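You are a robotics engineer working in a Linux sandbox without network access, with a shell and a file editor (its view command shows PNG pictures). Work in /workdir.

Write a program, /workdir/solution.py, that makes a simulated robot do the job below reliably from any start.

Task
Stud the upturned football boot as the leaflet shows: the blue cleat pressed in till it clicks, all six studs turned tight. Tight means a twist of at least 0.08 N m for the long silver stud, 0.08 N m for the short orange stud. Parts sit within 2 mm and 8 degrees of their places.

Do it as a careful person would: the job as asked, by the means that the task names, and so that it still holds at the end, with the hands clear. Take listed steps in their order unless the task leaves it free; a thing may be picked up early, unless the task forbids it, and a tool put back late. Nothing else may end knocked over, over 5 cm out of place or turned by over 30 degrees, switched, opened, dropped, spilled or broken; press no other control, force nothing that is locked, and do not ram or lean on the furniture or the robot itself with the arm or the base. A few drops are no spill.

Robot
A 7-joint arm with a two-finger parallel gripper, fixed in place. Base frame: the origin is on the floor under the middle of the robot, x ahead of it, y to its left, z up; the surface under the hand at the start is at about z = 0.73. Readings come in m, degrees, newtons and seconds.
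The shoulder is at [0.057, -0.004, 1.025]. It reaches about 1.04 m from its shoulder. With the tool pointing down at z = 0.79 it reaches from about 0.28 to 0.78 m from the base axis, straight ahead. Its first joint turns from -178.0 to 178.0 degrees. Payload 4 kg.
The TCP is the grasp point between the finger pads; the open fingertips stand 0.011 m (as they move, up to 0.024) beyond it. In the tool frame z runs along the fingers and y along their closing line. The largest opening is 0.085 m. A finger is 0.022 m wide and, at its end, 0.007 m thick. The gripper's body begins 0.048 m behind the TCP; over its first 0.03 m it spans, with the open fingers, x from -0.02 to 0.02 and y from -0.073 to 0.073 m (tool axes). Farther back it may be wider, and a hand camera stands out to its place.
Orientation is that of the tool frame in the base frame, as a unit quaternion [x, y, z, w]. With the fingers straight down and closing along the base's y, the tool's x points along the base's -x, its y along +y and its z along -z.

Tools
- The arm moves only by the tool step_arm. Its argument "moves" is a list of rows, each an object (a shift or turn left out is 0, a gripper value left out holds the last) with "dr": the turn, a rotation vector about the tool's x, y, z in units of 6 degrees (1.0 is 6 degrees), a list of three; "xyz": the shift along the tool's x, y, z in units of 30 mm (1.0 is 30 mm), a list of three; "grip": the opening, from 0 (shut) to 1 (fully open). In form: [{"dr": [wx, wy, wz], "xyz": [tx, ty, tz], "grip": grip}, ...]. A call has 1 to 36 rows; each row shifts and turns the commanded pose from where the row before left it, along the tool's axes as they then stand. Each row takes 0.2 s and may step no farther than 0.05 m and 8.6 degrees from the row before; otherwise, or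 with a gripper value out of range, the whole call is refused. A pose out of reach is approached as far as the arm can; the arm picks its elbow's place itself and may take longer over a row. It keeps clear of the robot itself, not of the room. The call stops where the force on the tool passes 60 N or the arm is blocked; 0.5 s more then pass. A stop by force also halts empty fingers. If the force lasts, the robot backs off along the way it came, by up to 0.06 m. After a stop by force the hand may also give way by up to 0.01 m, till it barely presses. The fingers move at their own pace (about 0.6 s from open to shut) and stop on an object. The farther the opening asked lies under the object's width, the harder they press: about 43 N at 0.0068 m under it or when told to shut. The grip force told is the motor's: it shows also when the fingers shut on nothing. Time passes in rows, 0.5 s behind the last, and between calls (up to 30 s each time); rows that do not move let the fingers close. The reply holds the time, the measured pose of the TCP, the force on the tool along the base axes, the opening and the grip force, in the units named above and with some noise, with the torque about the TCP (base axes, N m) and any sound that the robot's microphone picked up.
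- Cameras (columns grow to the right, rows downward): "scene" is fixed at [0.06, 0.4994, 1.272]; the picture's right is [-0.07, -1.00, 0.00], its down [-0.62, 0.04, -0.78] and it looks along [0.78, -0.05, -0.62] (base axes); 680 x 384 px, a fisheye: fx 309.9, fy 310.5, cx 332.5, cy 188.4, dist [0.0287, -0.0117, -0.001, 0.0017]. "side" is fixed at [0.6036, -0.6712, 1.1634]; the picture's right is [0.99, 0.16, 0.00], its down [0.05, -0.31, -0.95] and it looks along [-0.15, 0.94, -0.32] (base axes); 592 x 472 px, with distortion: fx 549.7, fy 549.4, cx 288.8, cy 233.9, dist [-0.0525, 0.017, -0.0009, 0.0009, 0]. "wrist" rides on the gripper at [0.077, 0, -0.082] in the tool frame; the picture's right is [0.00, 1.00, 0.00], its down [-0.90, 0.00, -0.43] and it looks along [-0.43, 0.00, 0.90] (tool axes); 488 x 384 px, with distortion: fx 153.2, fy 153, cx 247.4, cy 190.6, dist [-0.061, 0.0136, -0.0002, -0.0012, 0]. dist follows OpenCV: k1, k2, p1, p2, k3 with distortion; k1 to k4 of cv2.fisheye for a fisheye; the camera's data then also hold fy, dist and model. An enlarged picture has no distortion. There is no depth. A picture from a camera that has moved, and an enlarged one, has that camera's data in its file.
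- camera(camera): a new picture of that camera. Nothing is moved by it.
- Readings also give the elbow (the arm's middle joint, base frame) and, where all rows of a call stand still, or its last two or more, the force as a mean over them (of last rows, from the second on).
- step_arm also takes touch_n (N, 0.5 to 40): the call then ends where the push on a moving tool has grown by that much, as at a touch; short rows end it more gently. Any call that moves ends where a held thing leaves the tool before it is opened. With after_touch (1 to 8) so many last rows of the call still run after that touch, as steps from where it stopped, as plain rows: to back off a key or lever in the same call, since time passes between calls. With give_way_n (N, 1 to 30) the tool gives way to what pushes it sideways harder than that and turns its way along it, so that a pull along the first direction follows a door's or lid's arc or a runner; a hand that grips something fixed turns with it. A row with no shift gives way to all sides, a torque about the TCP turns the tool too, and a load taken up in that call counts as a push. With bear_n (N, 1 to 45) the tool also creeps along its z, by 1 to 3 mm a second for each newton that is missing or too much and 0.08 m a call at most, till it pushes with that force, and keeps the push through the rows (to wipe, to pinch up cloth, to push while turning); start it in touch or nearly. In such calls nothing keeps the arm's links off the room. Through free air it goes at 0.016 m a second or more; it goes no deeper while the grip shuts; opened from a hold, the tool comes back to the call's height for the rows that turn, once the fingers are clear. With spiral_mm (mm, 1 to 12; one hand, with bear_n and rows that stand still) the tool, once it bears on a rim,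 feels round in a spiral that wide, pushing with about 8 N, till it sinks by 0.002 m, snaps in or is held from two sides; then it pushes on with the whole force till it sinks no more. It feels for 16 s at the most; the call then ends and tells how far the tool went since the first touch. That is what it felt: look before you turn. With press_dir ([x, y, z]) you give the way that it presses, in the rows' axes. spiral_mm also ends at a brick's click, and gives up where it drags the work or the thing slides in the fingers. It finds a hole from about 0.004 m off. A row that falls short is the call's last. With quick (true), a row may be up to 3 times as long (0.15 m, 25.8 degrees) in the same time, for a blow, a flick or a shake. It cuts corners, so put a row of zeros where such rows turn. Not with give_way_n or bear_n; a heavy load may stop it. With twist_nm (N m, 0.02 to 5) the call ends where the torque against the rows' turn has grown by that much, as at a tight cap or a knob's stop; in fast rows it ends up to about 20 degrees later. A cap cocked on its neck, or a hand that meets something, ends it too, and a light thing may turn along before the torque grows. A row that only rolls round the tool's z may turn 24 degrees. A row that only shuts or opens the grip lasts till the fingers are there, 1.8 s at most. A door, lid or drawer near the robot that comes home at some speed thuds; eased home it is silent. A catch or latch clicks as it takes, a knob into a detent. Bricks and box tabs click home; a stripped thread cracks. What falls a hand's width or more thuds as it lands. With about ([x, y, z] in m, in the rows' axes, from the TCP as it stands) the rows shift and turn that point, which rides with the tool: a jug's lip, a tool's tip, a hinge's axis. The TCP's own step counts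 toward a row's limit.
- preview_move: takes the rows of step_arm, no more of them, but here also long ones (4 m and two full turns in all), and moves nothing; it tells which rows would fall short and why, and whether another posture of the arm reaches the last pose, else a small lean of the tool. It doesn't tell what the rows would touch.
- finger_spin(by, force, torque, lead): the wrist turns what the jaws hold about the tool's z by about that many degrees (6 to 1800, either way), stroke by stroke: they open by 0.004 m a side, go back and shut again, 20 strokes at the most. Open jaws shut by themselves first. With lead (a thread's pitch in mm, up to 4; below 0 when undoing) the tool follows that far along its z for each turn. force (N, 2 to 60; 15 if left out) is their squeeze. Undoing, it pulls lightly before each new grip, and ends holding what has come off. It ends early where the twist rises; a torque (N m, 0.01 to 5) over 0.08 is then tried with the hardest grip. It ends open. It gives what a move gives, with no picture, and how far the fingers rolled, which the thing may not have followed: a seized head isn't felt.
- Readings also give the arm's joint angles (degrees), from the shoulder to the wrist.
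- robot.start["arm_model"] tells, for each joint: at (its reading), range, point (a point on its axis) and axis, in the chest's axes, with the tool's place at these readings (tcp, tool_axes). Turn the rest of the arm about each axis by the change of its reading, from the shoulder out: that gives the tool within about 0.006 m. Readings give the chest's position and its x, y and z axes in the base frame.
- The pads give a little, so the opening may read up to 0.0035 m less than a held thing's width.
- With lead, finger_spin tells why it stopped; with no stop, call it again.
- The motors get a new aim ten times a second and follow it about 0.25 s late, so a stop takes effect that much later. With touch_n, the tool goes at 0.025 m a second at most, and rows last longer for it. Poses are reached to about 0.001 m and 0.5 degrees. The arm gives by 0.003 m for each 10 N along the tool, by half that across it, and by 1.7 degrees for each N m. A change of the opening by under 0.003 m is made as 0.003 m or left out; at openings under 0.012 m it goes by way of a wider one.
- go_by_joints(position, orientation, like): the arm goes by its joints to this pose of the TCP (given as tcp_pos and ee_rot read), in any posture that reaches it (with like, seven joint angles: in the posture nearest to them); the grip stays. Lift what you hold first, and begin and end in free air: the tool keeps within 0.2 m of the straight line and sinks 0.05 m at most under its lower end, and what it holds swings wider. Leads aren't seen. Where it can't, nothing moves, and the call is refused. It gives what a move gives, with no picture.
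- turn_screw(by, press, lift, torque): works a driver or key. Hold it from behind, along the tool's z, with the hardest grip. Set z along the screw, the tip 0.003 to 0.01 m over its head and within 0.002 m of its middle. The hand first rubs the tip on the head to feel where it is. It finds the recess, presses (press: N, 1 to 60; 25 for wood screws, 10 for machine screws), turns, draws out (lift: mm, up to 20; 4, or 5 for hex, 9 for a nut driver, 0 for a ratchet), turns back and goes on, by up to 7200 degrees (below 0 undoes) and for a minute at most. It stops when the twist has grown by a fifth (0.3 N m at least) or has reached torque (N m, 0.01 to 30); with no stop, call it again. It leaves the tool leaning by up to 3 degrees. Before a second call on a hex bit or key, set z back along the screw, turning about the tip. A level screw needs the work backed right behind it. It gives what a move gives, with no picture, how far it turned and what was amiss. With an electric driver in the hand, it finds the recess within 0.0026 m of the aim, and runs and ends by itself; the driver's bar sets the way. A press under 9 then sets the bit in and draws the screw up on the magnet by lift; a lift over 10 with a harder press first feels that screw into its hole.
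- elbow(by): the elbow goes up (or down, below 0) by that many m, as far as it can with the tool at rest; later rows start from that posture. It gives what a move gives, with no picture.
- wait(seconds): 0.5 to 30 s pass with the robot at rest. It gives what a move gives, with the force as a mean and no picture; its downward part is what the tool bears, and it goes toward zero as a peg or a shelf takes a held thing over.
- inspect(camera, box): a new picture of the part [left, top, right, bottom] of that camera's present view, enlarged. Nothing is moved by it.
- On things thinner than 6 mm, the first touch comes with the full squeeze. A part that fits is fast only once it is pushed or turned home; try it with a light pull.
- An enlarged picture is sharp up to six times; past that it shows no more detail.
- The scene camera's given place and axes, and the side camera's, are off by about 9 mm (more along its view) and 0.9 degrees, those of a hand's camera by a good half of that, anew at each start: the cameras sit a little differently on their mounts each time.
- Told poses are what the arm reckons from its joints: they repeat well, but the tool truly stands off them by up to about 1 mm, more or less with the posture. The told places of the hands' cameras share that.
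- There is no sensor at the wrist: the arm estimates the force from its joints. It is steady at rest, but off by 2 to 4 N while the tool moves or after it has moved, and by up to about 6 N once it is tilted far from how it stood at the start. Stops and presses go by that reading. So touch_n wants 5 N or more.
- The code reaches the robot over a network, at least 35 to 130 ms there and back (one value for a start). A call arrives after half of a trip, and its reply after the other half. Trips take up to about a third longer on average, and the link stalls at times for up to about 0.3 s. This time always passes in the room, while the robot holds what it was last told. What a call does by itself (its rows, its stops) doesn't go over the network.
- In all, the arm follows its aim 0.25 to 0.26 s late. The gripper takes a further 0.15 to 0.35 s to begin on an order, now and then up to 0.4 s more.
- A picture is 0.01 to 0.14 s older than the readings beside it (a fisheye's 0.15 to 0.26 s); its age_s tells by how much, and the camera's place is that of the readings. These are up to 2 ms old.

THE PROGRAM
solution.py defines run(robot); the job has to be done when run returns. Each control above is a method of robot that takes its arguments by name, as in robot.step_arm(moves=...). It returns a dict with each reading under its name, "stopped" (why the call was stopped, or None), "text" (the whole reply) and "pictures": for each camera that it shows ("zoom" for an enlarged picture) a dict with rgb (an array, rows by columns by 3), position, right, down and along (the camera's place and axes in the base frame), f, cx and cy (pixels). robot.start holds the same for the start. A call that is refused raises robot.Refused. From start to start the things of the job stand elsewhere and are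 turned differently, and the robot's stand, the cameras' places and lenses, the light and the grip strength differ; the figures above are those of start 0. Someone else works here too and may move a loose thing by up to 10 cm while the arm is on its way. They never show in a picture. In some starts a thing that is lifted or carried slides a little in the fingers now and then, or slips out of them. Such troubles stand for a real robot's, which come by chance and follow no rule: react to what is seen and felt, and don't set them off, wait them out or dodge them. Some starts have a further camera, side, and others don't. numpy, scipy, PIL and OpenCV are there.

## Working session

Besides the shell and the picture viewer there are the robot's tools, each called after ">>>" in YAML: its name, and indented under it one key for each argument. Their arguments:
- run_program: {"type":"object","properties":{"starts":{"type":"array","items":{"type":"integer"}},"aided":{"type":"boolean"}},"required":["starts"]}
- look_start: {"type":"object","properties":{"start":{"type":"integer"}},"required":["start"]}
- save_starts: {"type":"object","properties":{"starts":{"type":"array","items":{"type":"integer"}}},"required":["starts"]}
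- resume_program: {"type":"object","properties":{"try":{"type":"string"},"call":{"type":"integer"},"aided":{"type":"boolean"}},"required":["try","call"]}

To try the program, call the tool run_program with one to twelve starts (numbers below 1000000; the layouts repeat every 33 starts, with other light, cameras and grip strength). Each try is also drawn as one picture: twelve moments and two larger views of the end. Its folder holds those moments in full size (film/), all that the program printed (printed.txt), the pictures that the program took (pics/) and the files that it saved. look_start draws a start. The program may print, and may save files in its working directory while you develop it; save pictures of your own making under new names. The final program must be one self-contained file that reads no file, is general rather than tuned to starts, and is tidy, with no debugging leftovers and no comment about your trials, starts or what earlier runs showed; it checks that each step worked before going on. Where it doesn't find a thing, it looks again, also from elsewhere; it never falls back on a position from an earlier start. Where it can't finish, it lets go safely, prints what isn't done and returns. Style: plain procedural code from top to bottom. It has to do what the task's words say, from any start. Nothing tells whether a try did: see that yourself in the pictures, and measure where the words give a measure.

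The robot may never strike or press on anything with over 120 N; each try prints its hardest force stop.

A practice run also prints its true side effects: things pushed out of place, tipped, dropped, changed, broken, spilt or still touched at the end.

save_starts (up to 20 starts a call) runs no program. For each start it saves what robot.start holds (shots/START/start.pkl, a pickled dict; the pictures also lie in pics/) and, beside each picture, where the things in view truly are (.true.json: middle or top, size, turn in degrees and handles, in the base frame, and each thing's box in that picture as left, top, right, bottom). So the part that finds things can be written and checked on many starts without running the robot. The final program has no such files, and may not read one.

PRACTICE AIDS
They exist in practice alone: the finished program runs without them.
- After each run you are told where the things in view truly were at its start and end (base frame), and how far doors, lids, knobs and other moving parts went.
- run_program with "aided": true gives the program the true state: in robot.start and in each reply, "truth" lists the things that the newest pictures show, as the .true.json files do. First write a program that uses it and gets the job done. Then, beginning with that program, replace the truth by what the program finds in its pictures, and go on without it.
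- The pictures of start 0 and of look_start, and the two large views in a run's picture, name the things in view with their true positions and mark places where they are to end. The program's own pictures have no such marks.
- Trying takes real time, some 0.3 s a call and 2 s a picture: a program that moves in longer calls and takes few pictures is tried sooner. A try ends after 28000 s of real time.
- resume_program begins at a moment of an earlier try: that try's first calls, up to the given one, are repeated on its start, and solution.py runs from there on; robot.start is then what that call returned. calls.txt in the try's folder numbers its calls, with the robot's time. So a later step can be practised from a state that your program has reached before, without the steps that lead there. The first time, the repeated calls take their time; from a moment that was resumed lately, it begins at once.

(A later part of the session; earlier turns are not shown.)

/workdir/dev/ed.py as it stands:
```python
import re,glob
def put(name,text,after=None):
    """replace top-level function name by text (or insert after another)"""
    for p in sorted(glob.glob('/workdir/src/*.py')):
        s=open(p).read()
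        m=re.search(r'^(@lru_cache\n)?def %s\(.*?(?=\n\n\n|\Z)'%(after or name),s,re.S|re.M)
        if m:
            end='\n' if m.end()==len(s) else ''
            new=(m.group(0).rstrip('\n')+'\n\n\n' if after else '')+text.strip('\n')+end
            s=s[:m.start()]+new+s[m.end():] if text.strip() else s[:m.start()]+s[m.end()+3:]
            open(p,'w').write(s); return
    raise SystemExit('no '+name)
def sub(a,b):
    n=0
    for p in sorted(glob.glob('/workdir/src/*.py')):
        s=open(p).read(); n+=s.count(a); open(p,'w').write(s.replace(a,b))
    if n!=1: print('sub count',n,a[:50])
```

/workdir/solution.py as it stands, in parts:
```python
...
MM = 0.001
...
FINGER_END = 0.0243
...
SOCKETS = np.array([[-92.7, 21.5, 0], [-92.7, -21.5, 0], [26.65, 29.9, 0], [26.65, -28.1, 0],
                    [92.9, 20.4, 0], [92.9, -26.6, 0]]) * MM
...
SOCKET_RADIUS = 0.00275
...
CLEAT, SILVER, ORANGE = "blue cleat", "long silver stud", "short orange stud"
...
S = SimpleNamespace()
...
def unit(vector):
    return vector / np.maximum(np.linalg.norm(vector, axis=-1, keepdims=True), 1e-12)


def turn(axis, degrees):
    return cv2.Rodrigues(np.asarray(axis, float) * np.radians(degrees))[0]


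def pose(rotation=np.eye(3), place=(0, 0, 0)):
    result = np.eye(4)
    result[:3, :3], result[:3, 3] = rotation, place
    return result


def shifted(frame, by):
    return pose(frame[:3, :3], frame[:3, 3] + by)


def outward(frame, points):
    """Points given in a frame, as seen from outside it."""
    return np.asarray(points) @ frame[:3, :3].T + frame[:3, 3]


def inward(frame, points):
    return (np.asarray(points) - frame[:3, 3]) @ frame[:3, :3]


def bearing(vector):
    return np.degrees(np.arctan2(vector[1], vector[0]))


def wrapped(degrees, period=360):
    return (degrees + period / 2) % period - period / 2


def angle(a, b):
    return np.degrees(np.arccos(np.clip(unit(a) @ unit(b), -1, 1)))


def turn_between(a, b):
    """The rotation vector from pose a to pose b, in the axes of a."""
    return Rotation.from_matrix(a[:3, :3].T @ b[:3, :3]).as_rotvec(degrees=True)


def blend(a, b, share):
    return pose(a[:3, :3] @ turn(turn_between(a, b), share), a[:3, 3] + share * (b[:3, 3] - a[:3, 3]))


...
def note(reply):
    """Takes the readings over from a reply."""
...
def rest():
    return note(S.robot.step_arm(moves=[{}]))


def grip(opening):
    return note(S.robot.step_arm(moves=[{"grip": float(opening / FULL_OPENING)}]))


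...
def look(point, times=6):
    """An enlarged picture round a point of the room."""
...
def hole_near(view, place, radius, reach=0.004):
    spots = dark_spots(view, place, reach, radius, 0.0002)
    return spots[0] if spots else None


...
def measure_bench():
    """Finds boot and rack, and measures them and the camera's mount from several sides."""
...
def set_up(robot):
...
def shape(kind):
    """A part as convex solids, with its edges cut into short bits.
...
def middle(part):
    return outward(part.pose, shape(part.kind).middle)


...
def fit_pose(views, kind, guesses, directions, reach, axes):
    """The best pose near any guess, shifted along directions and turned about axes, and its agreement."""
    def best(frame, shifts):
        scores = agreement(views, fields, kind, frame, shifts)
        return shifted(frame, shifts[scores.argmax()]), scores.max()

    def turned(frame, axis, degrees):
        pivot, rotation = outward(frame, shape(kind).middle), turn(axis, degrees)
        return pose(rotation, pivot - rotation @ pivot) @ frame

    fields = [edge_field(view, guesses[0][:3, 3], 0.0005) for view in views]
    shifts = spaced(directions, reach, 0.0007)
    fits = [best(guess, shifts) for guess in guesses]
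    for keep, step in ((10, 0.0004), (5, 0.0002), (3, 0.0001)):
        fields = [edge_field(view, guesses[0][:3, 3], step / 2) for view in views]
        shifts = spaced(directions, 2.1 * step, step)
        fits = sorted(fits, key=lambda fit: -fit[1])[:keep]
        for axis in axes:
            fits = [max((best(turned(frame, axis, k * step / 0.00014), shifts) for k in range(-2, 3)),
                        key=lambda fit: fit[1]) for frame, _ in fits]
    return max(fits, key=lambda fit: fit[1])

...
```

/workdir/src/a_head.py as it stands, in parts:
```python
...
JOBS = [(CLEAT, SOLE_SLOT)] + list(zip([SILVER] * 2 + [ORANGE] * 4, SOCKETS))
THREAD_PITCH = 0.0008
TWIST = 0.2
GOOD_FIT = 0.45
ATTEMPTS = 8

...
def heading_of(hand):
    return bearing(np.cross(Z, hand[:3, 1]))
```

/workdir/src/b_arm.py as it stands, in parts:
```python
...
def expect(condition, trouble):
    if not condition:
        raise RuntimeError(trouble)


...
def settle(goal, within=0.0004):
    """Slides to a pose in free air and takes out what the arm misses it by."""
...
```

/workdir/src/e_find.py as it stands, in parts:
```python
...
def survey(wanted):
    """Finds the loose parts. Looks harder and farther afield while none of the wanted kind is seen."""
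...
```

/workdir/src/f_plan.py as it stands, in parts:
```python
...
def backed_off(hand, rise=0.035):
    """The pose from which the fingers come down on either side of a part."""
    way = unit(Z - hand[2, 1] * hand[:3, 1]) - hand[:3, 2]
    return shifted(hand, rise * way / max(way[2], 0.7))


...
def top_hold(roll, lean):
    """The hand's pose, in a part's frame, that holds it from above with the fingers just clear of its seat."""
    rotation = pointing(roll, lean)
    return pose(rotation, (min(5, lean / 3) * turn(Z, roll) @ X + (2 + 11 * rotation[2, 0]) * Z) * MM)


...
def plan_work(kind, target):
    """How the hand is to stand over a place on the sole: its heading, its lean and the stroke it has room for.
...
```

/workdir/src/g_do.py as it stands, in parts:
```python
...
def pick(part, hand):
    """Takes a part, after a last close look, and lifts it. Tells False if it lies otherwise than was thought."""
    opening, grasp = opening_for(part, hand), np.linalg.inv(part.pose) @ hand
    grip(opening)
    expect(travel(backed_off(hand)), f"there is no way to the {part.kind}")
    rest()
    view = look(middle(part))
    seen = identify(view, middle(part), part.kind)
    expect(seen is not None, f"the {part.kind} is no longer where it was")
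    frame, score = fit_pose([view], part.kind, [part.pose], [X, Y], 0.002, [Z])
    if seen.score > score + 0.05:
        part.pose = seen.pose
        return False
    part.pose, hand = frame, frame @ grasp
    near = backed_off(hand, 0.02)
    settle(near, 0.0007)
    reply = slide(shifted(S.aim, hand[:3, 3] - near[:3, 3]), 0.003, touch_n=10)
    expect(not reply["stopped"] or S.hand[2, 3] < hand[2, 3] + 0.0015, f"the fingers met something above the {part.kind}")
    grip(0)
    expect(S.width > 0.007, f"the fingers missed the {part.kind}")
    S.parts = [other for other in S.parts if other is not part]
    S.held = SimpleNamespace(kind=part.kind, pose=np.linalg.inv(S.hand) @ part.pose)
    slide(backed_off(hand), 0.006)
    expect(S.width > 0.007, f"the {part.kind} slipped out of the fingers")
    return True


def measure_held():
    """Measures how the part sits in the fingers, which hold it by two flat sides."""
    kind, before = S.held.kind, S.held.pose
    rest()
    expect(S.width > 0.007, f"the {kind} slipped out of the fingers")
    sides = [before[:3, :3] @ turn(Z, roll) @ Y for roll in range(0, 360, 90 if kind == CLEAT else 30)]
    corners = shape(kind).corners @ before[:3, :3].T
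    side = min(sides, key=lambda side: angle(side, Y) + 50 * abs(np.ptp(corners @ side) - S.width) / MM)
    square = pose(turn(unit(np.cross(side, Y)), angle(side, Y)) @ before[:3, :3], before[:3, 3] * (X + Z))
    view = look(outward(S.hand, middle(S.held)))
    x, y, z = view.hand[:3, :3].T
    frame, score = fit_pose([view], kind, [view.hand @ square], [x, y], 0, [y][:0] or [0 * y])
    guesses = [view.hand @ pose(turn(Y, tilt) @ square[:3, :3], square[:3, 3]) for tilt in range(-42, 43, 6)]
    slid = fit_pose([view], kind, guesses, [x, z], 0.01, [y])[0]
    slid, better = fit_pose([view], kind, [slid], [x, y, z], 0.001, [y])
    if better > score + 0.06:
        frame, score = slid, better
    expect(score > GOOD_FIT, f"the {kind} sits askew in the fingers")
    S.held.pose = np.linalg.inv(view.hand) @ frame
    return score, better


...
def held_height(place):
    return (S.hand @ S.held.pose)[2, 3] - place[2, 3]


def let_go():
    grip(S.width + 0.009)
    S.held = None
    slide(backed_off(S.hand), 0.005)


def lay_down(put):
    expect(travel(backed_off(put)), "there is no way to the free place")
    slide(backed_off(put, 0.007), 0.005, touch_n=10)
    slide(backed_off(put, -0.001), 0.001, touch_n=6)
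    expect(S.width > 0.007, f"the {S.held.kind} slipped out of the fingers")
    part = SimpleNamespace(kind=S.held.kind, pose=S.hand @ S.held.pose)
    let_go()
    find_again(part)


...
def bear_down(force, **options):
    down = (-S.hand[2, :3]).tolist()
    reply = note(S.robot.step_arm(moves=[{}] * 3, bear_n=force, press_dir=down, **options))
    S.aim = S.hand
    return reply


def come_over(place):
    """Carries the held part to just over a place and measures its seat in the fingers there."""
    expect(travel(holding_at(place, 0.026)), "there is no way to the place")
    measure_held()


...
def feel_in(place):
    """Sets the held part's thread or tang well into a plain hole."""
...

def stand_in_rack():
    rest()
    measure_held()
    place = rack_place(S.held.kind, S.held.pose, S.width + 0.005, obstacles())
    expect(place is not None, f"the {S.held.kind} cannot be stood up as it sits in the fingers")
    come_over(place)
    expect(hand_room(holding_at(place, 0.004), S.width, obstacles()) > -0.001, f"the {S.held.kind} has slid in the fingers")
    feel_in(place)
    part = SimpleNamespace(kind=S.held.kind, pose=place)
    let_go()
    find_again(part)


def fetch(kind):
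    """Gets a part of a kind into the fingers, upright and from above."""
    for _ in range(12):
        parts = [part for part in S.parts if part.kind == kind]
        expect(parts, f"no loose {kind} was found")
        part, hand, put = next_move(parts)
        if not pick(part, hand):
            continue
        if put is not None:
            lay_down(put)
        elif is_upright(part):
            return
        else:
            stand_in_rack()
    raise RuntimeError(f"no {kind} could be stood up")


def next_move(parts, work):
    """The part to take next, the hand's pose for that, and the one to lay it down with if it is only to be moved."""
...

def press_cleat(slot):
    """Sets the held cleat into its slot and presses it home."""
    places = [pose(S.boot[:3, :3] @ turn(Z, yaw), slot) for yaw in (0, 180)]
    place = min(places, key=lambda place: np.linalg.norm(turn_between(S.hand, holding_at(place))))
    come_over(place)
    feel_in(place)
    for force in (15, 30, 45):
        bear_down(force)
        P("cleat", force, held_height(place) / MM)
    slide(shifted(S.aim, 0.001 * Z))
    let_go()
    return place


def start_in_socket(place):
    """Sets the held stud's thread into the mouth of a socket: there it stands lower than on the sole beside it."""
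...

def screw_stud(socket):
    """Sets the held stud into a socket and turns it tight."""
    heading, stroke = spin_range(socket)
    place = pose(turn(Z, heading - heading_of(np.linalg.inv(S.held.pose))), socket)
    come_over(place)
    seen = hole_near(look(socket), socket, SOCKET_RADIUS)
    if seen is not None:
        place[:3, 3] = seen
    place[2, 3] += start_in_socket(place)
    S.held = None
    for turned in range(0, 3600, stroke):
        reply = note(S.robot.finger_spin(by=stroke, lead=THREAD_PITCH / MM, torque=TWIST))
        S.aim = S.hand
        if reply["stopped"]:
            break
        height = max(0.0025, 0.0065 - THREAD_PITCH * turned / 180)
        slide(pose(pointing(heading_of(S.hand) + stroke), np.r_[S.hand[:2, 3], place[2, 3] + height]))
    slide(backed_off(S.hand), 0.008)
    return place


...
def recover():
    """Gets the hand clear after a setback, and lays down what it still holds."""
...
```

View /workdir/start0/pics/000_side.png

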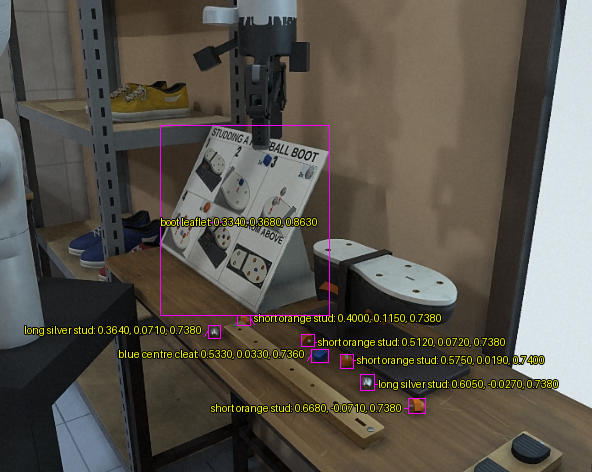

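```bash
cd /workdir && cat dev/r1.py | head -60; ls runs; cat mont.py; cat dev/f1.py | head -30
```

```text
PART_SPANS={}
wrap('fit_mount',lambda r,*a:P('fit',r,S.mount_error[:3,3]/MM,turn_between(pose(),S.mount_error),round(S.focal_error,4),'rack',S.rack[:3,3]/MM,round(bearing(S.rack[:3,0]),2),'boot',inward(S.rack,S.boot[:3,3])/MM,round(bearing(S.boot[:3,0]),2)))
wrap('swing',lambda r,g,j:P('swing',j.round(),(S.joints-j).round(),(S.hand-g)[:3,3]/MM))
wrap('travel',lambda r,*a:r or P('NO WAY'))
wrap('find_boot',lambda r:P('boot',len(LOG)))
def run(robot):
    set_up(robot)
    try:
        measure_bench()
        truth={}
        for x in (-.15,0,.15):
            m=outward(S.rack,[x,.03,-.016])
            if not travel(viewpoint(m,bearing(S.rack[:3,0])+60,15,.32,10)): continue
            rest(); look(m,3); LOG[-1]['tag']='survey'
            for t in robot.camera(camera='wrist')['truth']: truth[tuple(t['centre'])]=t
        for c in ('scene','side'):
            for t in robot.camera(camera=c)['truth']: truth[tuple(t['centre'])]=t
        S.truth=list(truth.values())
        grip(.04)
        for t in sorted(S.truth,key=lambda t:-inward(S.rack,t['centre'])[0]):
            if 'stud' in t['name'] or 'cleat' in t['name']:
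                for d,h,p in product((.17,.2,.24),(60,30,90,0),(25,35)):
                    g=viewpoint(np.array(t['centre']),bearing(S.rack[:3,0])+h,p,d)
                    if hand_room(g,.04,S.boxes)>.004 and travel(g):
                        rest(); look(t['centre']); LOG[-1].update(tag='part',truth=t); break
        P('done')
    finally: dump()
003_start0
004_start0
005_start0
006_start0
007_start0
008_start0
009_start0
010_start0
011_start0
012_start0
012_start16
012_start2
013_start28
014_start0
import sys,cv2,numpy as np,glob,os
def mont(files,out,cols=3,scale=1.0,label=True):
    ims=[cv2.imread(f) if isinstance(f,str) else f for f in files]
    h=max(i.shape[0] for i in ims); w=max(i.shape[1] for i in ims)
    rows=(len(ims)+cols-1)//cols
    M=np.zeros((rows*h,cols*w,3),np.uint8)
    for k,i in enumerate(ims):
        M[k//cols*h:k//cols*h+i.shape[0],k%cols*w:k%cols*w+i.shape[1]]=i
        if label and isinstance(files[k],str): cv2.putText(M,os.path.basename(files[k])[:-4],(k%cols*w+4,k//cols*h+18),0,0.6,(0,255,0),2)
    if scale!=1: M=cv2.resize(M,None,fx=scale,fy=scale,interpolation=cv2.INTER_AREA if scale<1 else cv2.INTER_CUBIC)
    cv2.imwrite(out,M)
if __name__=='__main__':
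    mont(sys.argv[4:],sys.argv[1],int(sys.argv[2]),float(sys.argv[3]))
exec(open('/workdir/dev/off.py').read())
import time
KIND=lambda n: CLEAT if 'cleat' in n else SILVER if 'silver' in n else ORANGE
def draw(v,kind,F,half=80,s=2):
    c=project(v,outward(F,shape(kind).middle)).round().astype(int)
    im=cv2.resize(cv2.getRectSubPix(bgr(v),(2*half+1,2*half+1),tuple(map(float,c))),None,fx=s,fy=s,interpolation=cv2.INTER_CUBIC)
    p,sp=visible_edges(v,kind,F)
    for q in (project(v,p)-c+half+.5)*s-.5: cv2.circle(im,tuple((q*16).astype(int)),14,(0,255,0),-1,cv2.LINE_AA,4)
    return im
if __name__=='__main__':
  ims=[]; rng=np.random.default_rng(0)
  for s in (0,2,16):
    V=load(f'012_start{s}')
    for v in V:
        if getattr(v,'tag','')!='part': continue
        t=v.truth; k=KIND(t['name']); c=np.array(t['centre'])+rng.uniform(-3,3,3)*MM; t0=time.time()
        lev=S.rack[2,3]-.016
        G=[resting(k,turn(Z,y)@turn(Y,tilt)@turn(Z,roll),c,lev) for tilt,roll,per in RESTS[k] for y in range(0,per,10)]
        if t['tilt']==0: G+=[resting(k,turn(Z,y),c,lev+.01) for y in range(0,60,10)]
        F,sc=fit_pose([v],k,G,[X,Y],.008,[Z])
        print(s,k,'%.2f'%sc,(outward(F,shape(k).middle)-t['centre'])/MM,round(angle(F[:3,2],Z)),t['tilt'],round(wrapped(bearing(F[:3,2])-t['yaw']),1),'%.1fs'%(time.time()-t0))
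        ims.append(draw(v,k,F))
  mont(ims,'v/a.png',6,.9)
```

```bash
cd /workdir && cat > /tmp/e1.py <<'EOF'
import sys; sys.path.insert(0,'/workdir/dev')
from ed import *
put('slide','''
def follow(way, **options):
    """Moves the hand through some poses, a row to each."""
    tool = [hand @ pose(place=-FINGER_END * Z) for hand in [S.aim] + way]
    rows = [{"xyz": (inward(a, b[:3, 3]) / 0.03).tolist(), "dr": (turn_between(a, b) / 6).tolist()}
            for a, b in zip(tool, tool[1:])]
    reply = S.robot.step_arm(moves=rows, **options)
    S.aim = way[-1]
    return note(reply)


def slide(goal, stride=0.015, **options):
    """Moves the hand along a straight line."""
    count = int(np.clip(np.ceil(max(np.linalg.norm(goal[:3, 3] - S.aim[:3, 3]) / stride,
                                    np.linalg.norm(turn_between(S.aim, goal)) / 8)), 1, 36))
    return follow([blend(S.aim, goal, (k + 1) / count) for k in range(count)], **options)
''')
sub('''THREAD_PITCH = 0.0008
TWIST = 0.2
''','''THREAD_PITCH = 0.0008
THREAD_TURN = (1500, 2900)      # the least and the most that a stud takes from the mouth of its socket to its seat
LIGHT_GRIP = 0.0135             # with this grip, a twist of about 0.2 N m makes a stud's corners pry the fingers open
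''')
put('measure_held','''
def expect_held():
    expect(S.width > 0.007, f"the {S.held.kind} slipped out of the fingers")


def measure_held():
    """Measures how the part sits in the fingers, which hold it by two flat sides."""
    kind, before = S.held.kind, S.held.pose
    rest()
    expect_held()
    sides = [before[:3, :3] @ turn(Z, roll) @ Y for roll in range(0, 360, 90 if kind == CLEAT else 30)]
    corners = shape(kind).corners @ before[:3, :3].T
    side = min(sides, key=lambda side: angle(side, Y) + 50 * abs(np.ptp(corners @ side) - S.width) / MM)
    square = pose(turn(unit(np.cross(side, Y)), angle(side, Y)) @ before[:3, :3], before[:3, 3] * (X + Z))
    view = look(outward(S.hand, middle(S.held)))
    x, y, z = view.hand[:3, :3].T
    frame, score = fit_pose([view], kind, [view.hand @ square], [z, y / 4], 0.005, [])
    guesses = [view.hand @ pose(turn(Y, tilt) @ square[:3, :3], square[:3, 3]) for tilt in range(-42, 43, 6)]
    slid = fit_pose([view], kind, guesses, [x, z], 0.01, [y])[0]
    slid, better = fit_pose([view], kind, [slid], [x, y, z], 0.001, [y])
    DEBUG_HELD(view, before, square, frame, score, slid, better)
    if better > score + 0.1:
        frame, score = slid, better
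    expect(score > GOOD_FIT, f"the {kind} sits askew in the fingers")
    S.held.pose = np.linalg.inv(view.hand) @ frame
''')
sub('''        for axis in axes:
            fits = [max(''','''        fits = [best(frame, shifts) for frame, _ in fits]
        for axis in axes:
            fits = [max(''')
sub('''    expect(S.width > 0.007, f"the {part.kind} slipped out of the fingers")
''','''    expect_held()
''')
sub('''    expect(S.width > 0.007, f"the {S.held.kind} slipped out of the fingers")
    part = ''','''    expect_held()
    part = ''')
sub('''    expect(S.width > 0.007, f"the {S.held.kind} slipped out of the fingers")
    return held''','''    expect_held()
    return held''')
sub('''def stand_in_rack():
    rest()
''','''def stand_in_rack():
''')
sub('def fetch(kind):','def fetch(kind, work):')
sub('= next_move(parts)','= next_move(parts, work)')
put('press_cleat','''
def come_over_sole(target, work):
    """Carries the held part over its place on the sole, and measures that place again from there."""
    yaw = work.heading - heading_of(np.linalg.inv(S.held.pose))
    place = S.boot @ pose(turn(Z, 180 * round(yaw / 180) if S.held.kind == CLEAT else yaw), target)
    come_over(place)
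    sockets = outward(S.boot, SOCKETS[2:] if S.held.kind == CLEAT else [target])
    view = look(place[:3, 3], 3 if S.held.kind == CLEAT else 6)
    seen = [(hole_near(view, socket, SOCKET_RADIUS), socket) for socket in sockets]
    misses = [hole - socket for hole, socket in seen if hole is not None]
    P("sole misses", np.array(misses) / MM)
    return shifted(place, np.median(misses, axis=0)) if misses else place


def press_cleat(place):
    """Sets the held cleat into its slot and presses it home."""
    feel_in(place)
    for force in (15, 30, 45):
        reply = bear_down(force)
        P("cleat", force, held_height(place) / MM, reply.keys())
        if "click" in reply["text"]:
            break
    slide(shifted(S.aim, 0.001 * Z))
    let_go()
    return place
''')
put('screw_stud','''
def centred(axis):
    """A point of a gripped stud's axis, corrected by where the stud holds the hand."""
    closing = unit(S.hand[:3, 1] * (X + Y))
    return axis + closing * (closing @ (S.hand[:3, 3] - axis))


def roll(axis, hold, first, last):
    """Turns the hand about the upright through a point, from one angle to another."""
    upright = hold[2, 2] < -0.999
    angles = np.linspace(first, last, int(np.ceil(abs(last - first) / (20 if upright else 7))) + 1)[1:]
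    follow([pose(turn(Z, degrees), axis) @ hold for degrees in angles], quick=True)


def screw_stud(place, work):
    """Sets the held stud into a socket and turns it, stroke by stroke, till it is tight."""
    level = place[2, 3] + start_in_socket(place)
    axis = np.r_[(S.hand @ S.held.pose)[:2, 3], level]
    hold, kind, turned = shifted(S.hand, -axis), S.held.kind, 0
    S.held = None
    while turned < THREAD_TURN[1]:
        flats = grip(LIGHT_GRIP)["width"]
        axis = centred(axis)
        push = 0.0015 if turned < 480 else 0.0004
        for degrees in range(0, -work.stroke, -20):
            roll(axis - push * Z, hold, degrees, degrees - 20)
            turned += 20
            DEBUG_TURN(turned, axis, flats)
            if S.width > flats + 0.0009:
                break
        tight, axis = S.width > flats + 0.0009, centred(axis)
        grip(0.025)
        if tight:
            break
        hold = shifted(top_hold(bearing(S.boot[:3, 0]) + work.heading, work.lean),
                       max(0, 0.003 - THREAD_PITCH * turned / 360) * Z)
        roll(axis, hold, -work.stroke, 0)
        if turned < 720:
            settle(shifted(hold, axis))
    P("turned", turned)
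    slide(backed_off(S.hand), 0.008)
    expect(THREAD_TURN[0] < turned < THREAD_TURN[1], f"the {kind} did not run down its thread")
    return pose(place[:3, :3], axis)
''')
put('run','''
def run(robot):
    set_up(robot)
    measure_bench()
    for kind, target in JOBS:
        for S.setbacks in range(ATTEMPTS):
            try:
                if S.setbacks:
                    recover()
                survey(kind)
                work = plan_work(kind, outward(S.boot, target))
                fetch(kind, work)
                place = come_over_sole(target, work)
                place = press_cleat(place) if kind == CLEAT else screw_stud(place, work)
                S.fitted.append(SimpleNamespace(kind=kind, pose=place))
                break
            except (RuntimeError, robot.Refused) as trouble:
                print(f"Setback with a {kind}: {trouble}")
        else:
            return
''')
EOF
python3 /tmp/e1.py
cat > dev/dbg.py <<'EOF'

import pickle, time, traceback
np.set_printoptions(precision=2,suppress=True,linewidth=220)
LOG=[]; T0=time.time(); CLOCK=[0]; CALLS=[0]; TRUTH=[[]]; OUT=open('trace.txt','w'); TURNS=[]
def P(*a): _print('[%4.0f|%4.0f|c%d|v%d]'%(time.time()-T0,CLOCK[0],CALLS[0],len(LOG)-1),*a,file=OUT,flush=True)
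_print=print
def print(*a): P('PRINT',*a); _print('[%.0f c%d]'%(CLOCK[0],CALLS[0]),*a)
def wrap(name,after,before=None):
    f=globals()[name]
    def g(*a,**k):
        if before: before(*a,**k)
        r=f(*a,**k); after(r,*a,**k); return r
    globals()[name]=g
class Counted:
    def __init__(s,r): s.r=r; s.start=r.start; s.Refused=r.Refused
    def __getattr__(s,n):
        def g(**k):
            CALLS[0]+=1
            try: r=getattr(s.r,n)(**k)
            except s.Refused as e: P('REFUSED',n,e); raise
            if n in('inspect','camera') and 'truth' in r: TRUTH[0]=r['truth']
            return r
        return g
def _enl(v,*a):
    v.id=len(LOG); LOG.append(dict(vars(v),rgb=cv2.imencode('.png',v.rgb.astype(np.uint8))[1].tobytes(),t=CLOCK[0],truth=TRUTH[0],call=CALLS[0]))
wrap('enlarge',_enl)
def extra(r):
    return ' | '.join(l for l in r['text'].split('\n') if not l.startswith(('time_s','tcp_pos','ee_rot','wrist_','width','finger_f','joint','elbow','chest','mean force')))
def _note(r,*a):
    CLOCK[0]=r['time_s']; S.last=(r['wrist_force'],r['wrist_torque'])
    if extra(r) and CALLS[0]: P('   >',extra(r)[:260],'F',r['wrist_force'])
wrap('note',_note)
def desc(p): return p and '%s(%.1f,%.1f,%.1f)t%db%d/%.2f'%(p.kind.split()[1][0],*inward(S.rack,middle(p))/MM,angle(p.pose[:3,2],Z),wrapped(bearing(p.pose[:3,2])-bearing(S.rack[:3,0])),getattr(p,'score',0))
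def hp(h): return h is not None and (round(wrapped(heading_of(h)-bearing(S.rack[:3,0]))),round(np.degrees(np.arctan2(h[2,0],-h[2,2]))),round(np.degrees(np.arcsin(h[2,1]))))
def true_near(p):
    T=[t for t in TRUTH[0] if 'stud' in t['name'] or 'cleat' in t['name']]
    t=min(T,key=lambda t:np.linalg.norm(t['centre']-p),default=None)
    return t if t and np.linalg.norm(t['centre']-p)<.03 else None
def DEBUG_HELD(view,before,square,frame,score,slid,better):
    k=S.held.kind; m=shape(k).middle; I=np.linalg.inv(view.hand); t=true_near(outward(frame,m))
    d=lambda F:'%s a%.0f'%(outward(F,m)/MM,np.degrees(np.arctan2(F[0,2],-F[2,2])))
    LOG[-1].update(tag='held',kind=k,before=before,square=square)
    P('held w%.1f'%(S.width/MM),'prior',d(square),'fit',d(I@frame),'%.2f'%score,'free',d(I@slid),'%.2f'%better,'TRUE',t and (inward(view.hand,t['centre'])/MM,t['tilt'],round(angle(frame[:3,2],Z))))
def DEBUG_TURN(turned,axis,flats):
    TURNS.append((len(S.fitted),turned,axis,flats,S.width,S.squeeze,S.hand,S.last,CLOCK[0]))
def _ident(r,view,spot,kind):
    t=true_near(spot); LOG[view.id].update(tag='part',kind=kind,spot=spot,found=r)
    P('identify',kind.split()[1],(inward(S.rack,spot)/MM).round(),desc(r),'TRUE',t and (t['name'].split()[1],r and (middle(r)-t['centre'])/MM,t['tilt']))
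wrap('identify',_ident)
wrap('measure_bench',lambda r:P('bench',S.mount_error[:3,3]/MM,turn_between(pose(),S.mount_error),round(S.focal_error,4),'rack',S.rack[:3,3]/MM,round(bearing(S.rack[:3,0]),2),'boot',inward(S.rack,S.boot[:3,3])/MM,round(bearing(S.boot[:3,0]),2)))
wrap('fit_mount',lambda r,*a:P('fit',r))
wrap('find_leaflet',lambda r:P('leaflet %.2f'%r,S.leaflet is not None and inward(S.rack,S.leaflet[:3,3])/MM))
wrap('travel',lambda r,g:r or P('NO WAY',hp(g)))
wrap('survey',lambda r,k:P('survey',*map(desc,S.parts)))
wrap('plan_work',lambda r,*a:P('work',r))
wrap('next_move',lambda r,*a:P('move',desc(r[0]),hp(r[1]),hp(r[2]),r[2] is not None and inward(S.rack,r[2][:3,3])/MM))
wrap('pick',lambda r,*a:P('pick',r,'w%.1f'%(S.width/MM)))
wrap('settle',lambda r,g,*a:np.linalg.norm((S.hand-g)[:2,3])>.0006 and P('settle miss',(S.hand-g)[:3,3]/MM))
wrap('touch_down',lambda r,p,reach:P('touch %.2f of %.1f'%(r/MM,reach/MM),'off',((S.hand@S.held.pose)-p)[:2,3]/MM,hp(S.hand)))
wrap('feel_in',lambda r,p:P('in %.2f'%(held_height(p)/MM),'off',((S.hand@S.held.pose)-p)[:2,3]/MM))
wrap('start_in_socket',lambda r,p:P('mouth, sole level %.2f'%(r/MM)))
def dump():
    pickle.dump(dict(views=LOG,turns=TURNS,S={k:v for k,v in vars(S).items() if k not in('robot','hand_shapes')}),open('log.pkl','wb'))
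_run=run
def run(robot):
    try: _run(Counted(robot))
    except Exception: P(traceback.format_exc()); raise
    finally: P('END'); _print('end t=%.0f real=%.0f calls=%d views=%d fitted=%d'%(CLOCK[0],time.time()-T0,CALLS[0],len(LOG),len(S.fitted))); dump()
EOF
cat > dev/mk.sh <<'EOF'
#!/bin/sh
cd /workdir; cat src/*.py dev/dbg.py > solution.py; printf '%s\n' "$@" >> solution.py; python3 -m pyflakes solution.py 2>/dev/null | head; python3 -c "import ast;ast.parse(open('solution.py').read())"
EOF
chmod +x dev/mk.sh; dev/mk.sh "ALL=JOBS" "class _J(list):" "    def __iter__(s): return iter(ALL[:2])" "JOBS=_J(ALL)" "ATTEMPTS=3"; tail -7 solution.py
```

```text
    except Exception: P(traceback.format_exc()); raise
    finally: P('END'); _print('end t=%.0f real=%.0f calls=%d views=%d fitted=%d'%(CLOCK[0],time.time()-T0,CALLS[0],len(LOG),len(S.fitted))); dump()
ALL=JOBS
class _J(list):
    def __iter__(s): return iter(ALL[:2])
JOBS=_J(ALL)
ATTEMPTS=3
```

>>> run_program:
  starts: [0,1,3,6]
  aided: true

```text
start 0: the program ran to its end; ended at 1077 s after 512 calls; force stops 0; side effects: none; picture: runs/015_start0/film.png
truly, at the start (base frame, m): blue centre cleat middle [0.533, 0.033, 0.736], turned 62.0 degrees; long silver stud middle [0.364, 0.071, 0.738], turned -160.0 degrees; long silver stud middle [0.605, -0.027, 0.738], turned -90.0 degrees; short orange stud middle [0.4, 0.115, 0.738], turned 12.0 degrees; short orange stud middle [0.668, -0.071, 0.738], turned 13.0 degrees; short orange stud middle [0.575, 0.019, 0.74], turned -156.0 degrees; short orange stud middle [0.512, 0.072, 0.738], turned 119.0 degrees; boot leaflet middle [0.334, 0.368, 0.863], turned -45.0 degrees
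truly, at the end (base frame, m): blue centre cleat middle [0.653, -0.175, 0.74], turned -118.0 degrees; long silver stud middle [0.364, 0.071, 0.738], turned -160.0 degrees; long silver stud middle [0.605, -0.027, 0.738], turned -90.0 degrees; short orange stud middle [0.4, 0.115, 0.738], turned 12.0 degrees; short orange stud middle [0.668, -0.071, 0.738], turned 13.0 degrees; short orange stud middle [0.575, 0.019, 0.74], turned -156.0 degrees; short orange stud middle [0.512, 0.072, 0.738], turned 119.0 degrees; black heel tip middle [0.736, -0.197, 0.745], turned 45.0 degrees; black heel tip middle [0.783, -0.151, 0.745], turned 45.0 degrees; worn heel tip middle [0.901, -0.346, 0.87], turned 45.0 degrees
[309 c132] Setback with a blue cleat: no blue cleat could be stood up
[660 c306] Setback with a blue cleat: no blue cleat could be stood up
[1077 c512] Setback with a blue cleat: no blue cleat could be stood up
end t=1077 real=1037 calls=512 views=123 fitted=0

start 1: the program ran to its end; ended at 912 s after 612 calls; force stops 0; side effects: none; picture: runs/015_start1/film.png
truly, at the start (base frame, m): blue centre cleat middle [0.664, -0.043, 0.736], turned -74.0 degrees; long silver stud middle [0.281, 0.218, 0.738], turned -111.0 degrees; long silver stud middle [0.33, 0.185, 0.738], turned -166.0 degrees; short orange stud middle [0.471, 0.175, 0.738], turned 99.0 degrees; short orange stud middle [0.601, -0.073, 0.738], turned -20.0 degrees; short orange stud middle [0.364, 0.117, 0.738], turned 151.0 degrees; short orange stud middle [0.599, 0.031, 0.738], turned -13.0 degrees; boot leaflet middle [0.309, 0.465, 0.863], turned -44.0 degrees
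truly, at the end (base frame, m): blue centre cleat middle [0.621, 0.149, 0.867], turned -45.0 degrees; long silver stud middle [0.281, 0.218, 0.738], turned -111.0 degrees; long silver stud middle [0.53, 0.272, 0.87], turned -115.0 degrees; short orange stud middle [0.471, 0.175, 0.738], turned 99.0 degrees; short orange stud middle [0.601, -0.073, 0.738], turned -20.0 degrees; short orange stud middle [0.364, 0.117, 0.738], turned 151.0 degrees; short orange stud middle [0.599, 0.032, 0.738], turned -13.0 degrees; boot leaflet middle [0.309, 0.465, 0.863], turned -44.0 degrees; black heel tip middle [0.747, -0.045, 0.745], turned 45.0 degrees; black heel tip middle [0.701, -0.091, 0.745], turned 45.0 degrees
[96 c69] Setback with a blue cleat: the blue cleat cannot be stood up as it sits in the fingers
[297 c156] Setback with a blue cleat: the blue cleat is no longer where it was
end t=912 real=919 calls=612 views=113 fitted=2

start 3: the program crashed; ended at 1 s after 1 calls; force stops 0; side effects: none; picture: runs/015_start3/film.png
truly, at the start (base frame, m): blue centre cleat middle [0.583, 0.012, 0.736], turned -64.0 degrees; long silver stud middle [0.545, 0.053, 0.738], turned -147.0 degrees; long silver stud middle [0.708, -0.058, 0.738], turned 70.0 degrees; short orange stud middle [0.379, 0.108, 0.738], turned 64.0 degrees; short orange stud middle [0.726, -0.089, 0.738], turned -19.0 degrees; short orange stud middle [0.514, -0.042, 0.738], turned -71.0 degrees; short orange stud middle [0.466, 0.025, 0.738], turned -57.0 degrees
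truly, at the end (base frame, m): blue centre cleat middle [0.583, 0.012, 0.736], turned -64.0 degrees; long silver stud middle [0.545, 0.053, 0.738], turned -147.0 degrees; long silver stud middle [0.708, -0.058, 0.738], turned 70.0 degrees; short orange stud middle [0.379, 0.108, 0.738], turned 64.0 degrees; short orange stud middle [0.726, -0.089, 0.738], turned -19.0 degrees; short orange stud middle [0.514, -0.042, 0.738], turned -71.0 degrees; short orange stud middle [0.466, 0.025, 0.738], turned -57.0 degrees
end t=1 real=1 calls=1 views=0 fitted=0
Traceback (most recent call last):
  File "solution.py", line 1341, in run
    try: _run(Counted(robot))
         ~~~~^^^^^^^^^^^^^^^^
  File "solution.py", line 1259, in run
    measure_bench()
    ~~~~~~~~~~~~~^^
  File "solution.py", line 1287, in g
    r=f(*a,**k); after(r,*a,**k); return r
  File "solution.py", line 542, in measure_bench
    S.boot = find_boot()
             ~~~~~~~~~^^
  File "solution.py", line 475, in find_boot
    swing(goal, posture(goal))
    ~~~~~^^^^^^^^^^^^^^^^^^^^^
  File "solution.py", line 309, in swing
    reply = S.robot.go_by_joints(position=outward(goal, -FINGER_END * Z).tolist(), like=joints.tolist(),
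                                                                                        ^^^^^^^^^^^^^
AttributeError: 'NoneType' object has no attribute 'tolist'

start 6: the program ran to its end; ended at 900 s after 616 calls; force stops 0; side effects: fb stud1 on the floor; picture: runs/015_start6/film.png
truly, at the start (base frame, m): blue centre cleat middle [0.546, 0.08, 0.736], turned 21.0 degrees; long silver stud middle [0.341, 0.167, 0.738], turned -36.0 degrees; long silver stud middle [0.638, -0.032, 0.738], turned 87.0 degrees; short orange stud middle [0.598, 0.046, 0.738], turned 7.0 degrees; short orange stud middle [0.659, -0.006, 0.738], turned 130.0 degrees; short orange stud middle [0.629, -0.114, 0.738], turned -125.0 degrees; short orange stud middle [0.4, 0.085, 0.738], turned -137.0 degrees; boot leaflet middle [0.347, 0.414, 0.863], turned -46.0 degrees; yellow sneaker middle [0.043, 0.678, 1.038], turned -135.0 degrees
truly, at the end (base frame, m): blue centre cleat middle [0.656, 0.114, 0.87], turned 136.0 degrees; long silver stud middle [0.565, 0.236, 0.872], turned -13.0 degrees; long silver stud middle [0.379, 0.335, 0.008], turned -14.0 degrees; short orange stud middle [0.598, 0.046, 0.738], turned 7.0 degrees; short orange stud middle [0.659, -0.006, 0.738], turned 130.0 degrees; short orange stud middle [0.694, -0.063, 0.738], turned -115.0 degrees; short orange stud middle [0.4, 0.085, 0.738], turned -137.0 degrees; black heel tip middle [0.736, -0.127, 0.745], turned 45.0 degrees; black heel tip middle [0.783, -0.08, 0.745], turned 45.0 degrees; boot leaflet middle [0.347, 0.414, 0.863], turned -46.0 degrees; worn heel tip middle [0.828, -0.202, 0.87], turned 45.0 degrees
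[130 c76] Setback with a blue cleat: the fingers met something above the blue cleat
[256 c155] Setback with a blue cleat: the blue cleat sits askew in the fingers
[673 c459] Setback with a long silver stud: the long silver stud did not run down its thread
[856 c582] Setback with a long silver stud: the long silver stud did not run down its thread
[900 c616] Setback with a long silver stud: the long silver stud is no longer where it was
end t=900 real=927 calls=616 views=141 fitted=1
```

```bash
cd /workdir && cut -c1-250 runs/015_start1/trace.txt | grep -v identify | head -90
```

```text
[  18|  16|c15|v10] fit [8. 6.]
[  20|  16|c16|v11] leaflet 0.89 [-173.   66.  -14.]
[  29|  27|c22|v15] fit [14. 11.]
[  35|  32|c28|v19] fit [22. 13.]
[  39|  36|c31|v20] fit [27. 13.]
[  43|  41|c34|v21] fit [31. 13.]
[  49|  48|c37|v22] fit [35. 13.]
[  49|  48|c37|v22] fit [35. 13.]
[  49|  48|c37|v22] bench [-2.23 -1.57 -0.94] [-0.51  0.24  0.4 ] 1.0025 rack [468.8   78.67 745.57] -45.17 boot [ -0.14 158.18 116.99] -45.13
[  57|  56|c40|v23] leaflet 0.79 [-170.   66.  -14.]
[  85|  73|c59|v38] survey s(-172.7,-22.4,-8.0)t90b-120/0.73 c(225.2,51.7,-10.1)t90b-119/0.72 o(126.6,58.7,-8.0)t90b32/0.69 o(201.4,-14.1,-8.0)t90b25/0.69 o(-100.5,-46.9,-8.0)t90b-163/0.67 o(-65.9,69.8,-8.0)t90b143/0.67 s(-230.3,-34.6,-8.0)t90b-64/0.
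[  85|  73|c59|v38] work namespace(heading=0, lean=0, stroke=0)
[  85|  73|c59|v38] move c(225.2,51.7,-10.1)t90b-119/0.72 (-119, 0, 0) False False
[  97|  90|c64|v39] settle miss [-0.65  0.14 -0.42]
[ 103|  95|c67|v39] pick True w20.8
[ 105|  96|c69|v40] held w20.8 prior [-7.86  0.   -4.42] a90 fit [-7.86 -0.77 -3.92] a90 0.77 free [-4.88 -1.3  -6.13] a67 1.09 TRUE (array([-7.34, -0.15, -5.2 ]), 90, 90)
[ 105|  96|c69|v40] PRINT Setback with a blue cleat: the blue cleat cannot be stood up as it sits in the fingers
[ 130| 120|c79|v41] leaflet 0.78 [-170.   66.  -14.]
[ 157| 136|c95|v53] survey c(207.9,46.5,-10.1)t90b-71/0.72 o(-100.7,-47.2,-8.0)t90b-163/0.72 o(126.2,59.1,-8.0)t90b32/0.71 o(201.4,-14.0,-8.0)t90b25/0.69 o(-66.3,70.0,-8.0)t90b143/0.67 s(-172.4,-22.1,-8.0)t90b-119/0.58 s(-83.5,-49.4,-8.0)t90b-24/0.46
[ 157| 136|c95|v53] work namespace(heading=0, lean=0, stroke=0)
[ 157| 136|c95|v53] move c(207.9,46.5,-10.1)t90b-71/0.72 (-71, 0, 0) False False
[ 175| 155|c103|v54] pick True w20.8
[ 177| 156|c105|v55] held w20.8 prior [-7.55 -0.   -4.13] a90 fit [-7.55 -0.7  -4.83] a90 0.66 free [-9.6  -0.3  -1.85] a89 0.94 TRUE (array([-8.3 ,  0.14, -4.91]), 90, 90)
[ 204| 174|c113|v56] held w20.8 prior [-9.6  -0.   -1.85] a89 fit [-9.6  -0.13 -2.05] a89 0.75 free [-20.28  -0.2  -11.59] a49 1.00 TRUE (array([-6.82, -0.48, -4.93]), 1, 0)
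[ 213| 182|c119|v56] touch 2.32 of 7.0 off [0.18 0.14] (90, 49, 0)
[ 215| 183|c120|v56] in 0.62 off [ 0.26 -0.02]
[ 220| 188|c124|v57] move c(137.2,5.4,6.5)t57b90/0.56 (90, 16, 0) False False
[ 229| 198|c128|v58] pick False w26.9
[ 229| 198|c128|v58] move c(136.8,-2.9,6.5)t58b-90/0.56 (-91, 16, 0) False False
[ 242| 212|c132|v59] pick False w26.9
[ 242| 212|c132|v59] move c(137.6,3.7,6.5)t57b90/0.56 (90, 16, 0) False False
[ 255| 227|c136|v60] pick False w26.9
[ 255| 227|c136|v60] move c(137.0,-3.0,6.5)t57b-89/0.56 (-90, 16, 0) False False
[ 268| 242|c140|v61] pick False w26.9
[ 268| 242|c140|v61] move c(137.5,3.9,6.5)t57b90/0.56 (90, 16, 0) False False
[ 281| 257|c144|v62] pick False w26.9
[ 281| 257|c144|v62] move c(138.4,-3.0,6.5)t58b-90/0.56 (-91, 16, 0) False False
[ 293| 271|c148|v63] pick False w26.9
[ 293| 271|c148|v63] move c(138.7,3.6,6.5)t57b90/0.56 (90, 16, 0) False False
[ 306| 286|c152|v64] pick False w26.9
[ 306| 286|c152|v64] move c(132.5,-6.2,2.5)t0b45/0.56 (1, 0, 0) False False
[ 314| 297|c156|v65] PRINT Setback with a blue cleat: the blue cleat is no longer where it was
[ 322| 304|c162|v66] leaflet 0.49 [-239.  141.  -14.]
[ 354| 324|c182|v82] survey s(-172.7,-22.6,-8.0)t90b-120/0.76 o(126.2,59.2,-8.0)t90b32/0.73 o(201.4,-13.7,-8.0)t90b25/0.69 o(-100.8,-46.8,-8.0)t90b-163/0.67 o(-66.2,69.9,-8.0)t90b143/0.65 c(142.7,45.2,-6.5)t180b-160/0.59
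[ 354| 324|c182|v82] work namespace(heading=0, lean=0, stroke=0)
[ 356| 324|c182|v82] move c(142.7,45.2,-6.5)t180b-160/0.59 (-41, -15, 0) (90, 60, 0) [70.   64.84 -6.91]
[ 371| 342|c190|v83] pick True w21.1
[ 395| 361|c198|v83]    > stopped in row 10: the force on the tool changed by as much as was asked; the commanded pose now lies on the row's line, as far along as the tool got F [3.6, -5.3, 2.3]
[ 402| 366|c202|v84] move c(66.3,56.9,-10.1)t90b91/0.84 (-88, -15, 0) (0, -15, 0) [171.96  60.   -11.65]
[ 419| 386|c210|v85] settle miss [-0.55  0.28 -0.32]
[ 423| 391|c213|v85] pick True w20.8
[ 440| 405|c221|v86] move c(180.1,60.8,-10.1)t90b179/0.69 (179, 0, 0) False False
[ 459| 427|c231|v87] pick True w20.8
[ 461| 428|c233|v88] held w20.8 prior [-7.51 -0.   -4.66] a90 fit [-7.51 -0.52 -4.16] a90 0.68 free [-9.86 -0.1   0.23] a73 0.95 TRUE (array([-6.67,  0.42, -4.93]), 90, 90)
[ 490| 444|c239|v89] held w20.8 prior [-9.86 -0.    0.23] a73 fit [-9.86 -0.   -0.77] a73 0.66 free [-10.06   0.    -0.7 ] a92 0.80 TRUE (array([-7.41, -0.7 , -4.98]), 17, 0)
[ 497| 450|c243|v89] touch 4.64 of 7.0 off [-0.04  0.39] (90, 92, 0)
[ 502| 455|c244|v89]    > the tool went since the first touch: [0.0014, 0.0036, -0.0054] | stopped in row 3: it sank and bears again, or is held from two sides; the commanded pose is now the measured one F [4.8, -6.2, 0.6]
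[ 503| 456|c245|v89] in -1.01 off [1.62 3.46]
[ 508| 461|c249|v90] move c(136.2,1.3,2.5)t0b45/0.66 (1, 0, 0) False False
[ 525| 482|c260|v91] settle miss [ 0.18  0.64 -0.27]
[ 530| 487|c263|v91] pick True w12.2
[ 540| 493|c268|v92] held w12.2 prior [ 0.53  0.   -0.25] a0 fit [ 0.53  0.27 -1.35] a0 0.68 free [-4.01 -0.    4.67] a8 0.99 TRUE (array([-0.57,  0.57, -1.1 ]), 2, 0)
[ 541| 493|c269|v93] sole misses [[-0.33  0.22  0.  ]]
[ 552| 501|c276|v93] touch 3.22 of 7.0 off [-0.07  0.18] (0, 8, 0)
[ 553| 503|c277|v93] in 1.22 off [0.22 0.31]
[ 555| 504|c278|v93] cleat 15 1.219843684502786 dict_keys(['stopped', 'text', 'time_s', 'tcp_pos', 'ee_rot', 'wrist_force', 'mean force', 'wrist_torque', 'width', 'finger_force', 'joint angles', 'elbow', "joints allow a turn about the tool's z of", '
[ 556| 505|c279|v93] cleat 30 1.1220688356879949 dict_keys(['stopped', 'text', 'time_s', 'tcp_pos', 'ee_rot', 'wrist_force', 'mean force', 'wrist_torque', 'width', 'finger_force', 'joint angles', 'elbow', "joints allow a turn about the tool's z of", 
[ 559| 506|c280|v93] cleat 45 -1.2769415942810447 dict_keys(['stopped', 'text', 'time_s', 'tcp_pos', 'ee_rot', 'wrist_force', 'mean force', 'wrist_torque', 'width', 'finger_force', 'joint angles', 'elbow', "joints allow a turn about the tool's z of",
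[ 570| 516|c286|v94] leaflet 0.79 [-170.   66.  -14.]
[ 594| 532|c301|v105] survey o(-100.7,-46.9,-8.0)t90b-163/0.73 o(126.2,58.9,-8.0)t90b32/0.69 o(201.4,-13.8,-8.0)t90b25/0.69 o(-66.2,69.8,-8.0)t90b143/0.67 s(-172.4,-22.4,-8.0)t90b-119/0.57 s(14.4,-71.6,-7.7)t104b92/0.57
[ 594| 532|c301|v105] work namespace(heading=20, lean=0, stroke=60)
[ 594| 532|c301|v105] move s(-172.4,-22.4,-8.0)t90b-119/0.57 (-120, -8, 0) False False
[ 609| 551|c309|v106] pick True w18.2
[ 612| 552|c311|v107] held w18.2 prior [-4.   -0.   -5.11] a82 fit [-4.   -0.43 -5.21] a82 0.75 free [-5.54 -0.4  -3.63] a83 0.69 TRUE (array([-3.45, -0.57, -5.63]), 90, 90)
[ 619| 556|c313|v107] REFUSED go_by_joints it found no way there; nothing moved
[ 622| 560|c315|v107] REFUSED go_by_joints it found no way there; nothing moved
[ 636| 574|c319|v108] held w18.2 prior [-4.   -0.   -5.21] a82 fit [-4.    0.   -6.51] a82 0.51 free [-5.04 -0.   -3.38] a71 0.85 TRUE (array([-2.85, -0.23, -5.14]), 11, 0)
[ 640| 580|c322|v108] touch 2.14 of 6.0 off [0.07 0.26] (105, 71, 0)
[ 640| 581|c323|v108] in 0.14 off [-0.13  0.36]
[ 645| 585|c327|v109] move s(45.8,-0.2,6.5)t0b45/0.75 (16, 0, 0) False False
[ 660| 609|c338|v110] pick True w16.0
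[ 670| 615|c343|v111] held w16.0 prior [ 0.26 -0.   -4.97] a-0 fit [ 0.26 -0.03 -5.17] a-0 0.68 free [ 0.36 -0.   -5.27] a-0 0.68 TRUE (array([-0.86,  0.19, -5.3 ]), 0, 0)
[ 671| 615|c344|v112] sole misses [[-0.57  0.11  0.  ]]
[ 677| 623|c350|v112] touch 4.81 of 6.0 off [0.65 0.67] (20, 0, 0)
[ 680| 627|c353|v112] touch 5.00 of 6.0 off [ 0.19 -0.03] (20, 0, 0)
[ 686| 635|c361|v112] touch 5.00 of 6.0 off [-1.27  0.16] (20, 0, 0)
[ 686| 635|c361|v112] mouth, sole level 0.31
[ 918| 910|c611|v112] turned 2180
[ 919| 912|c612|v112] END
```

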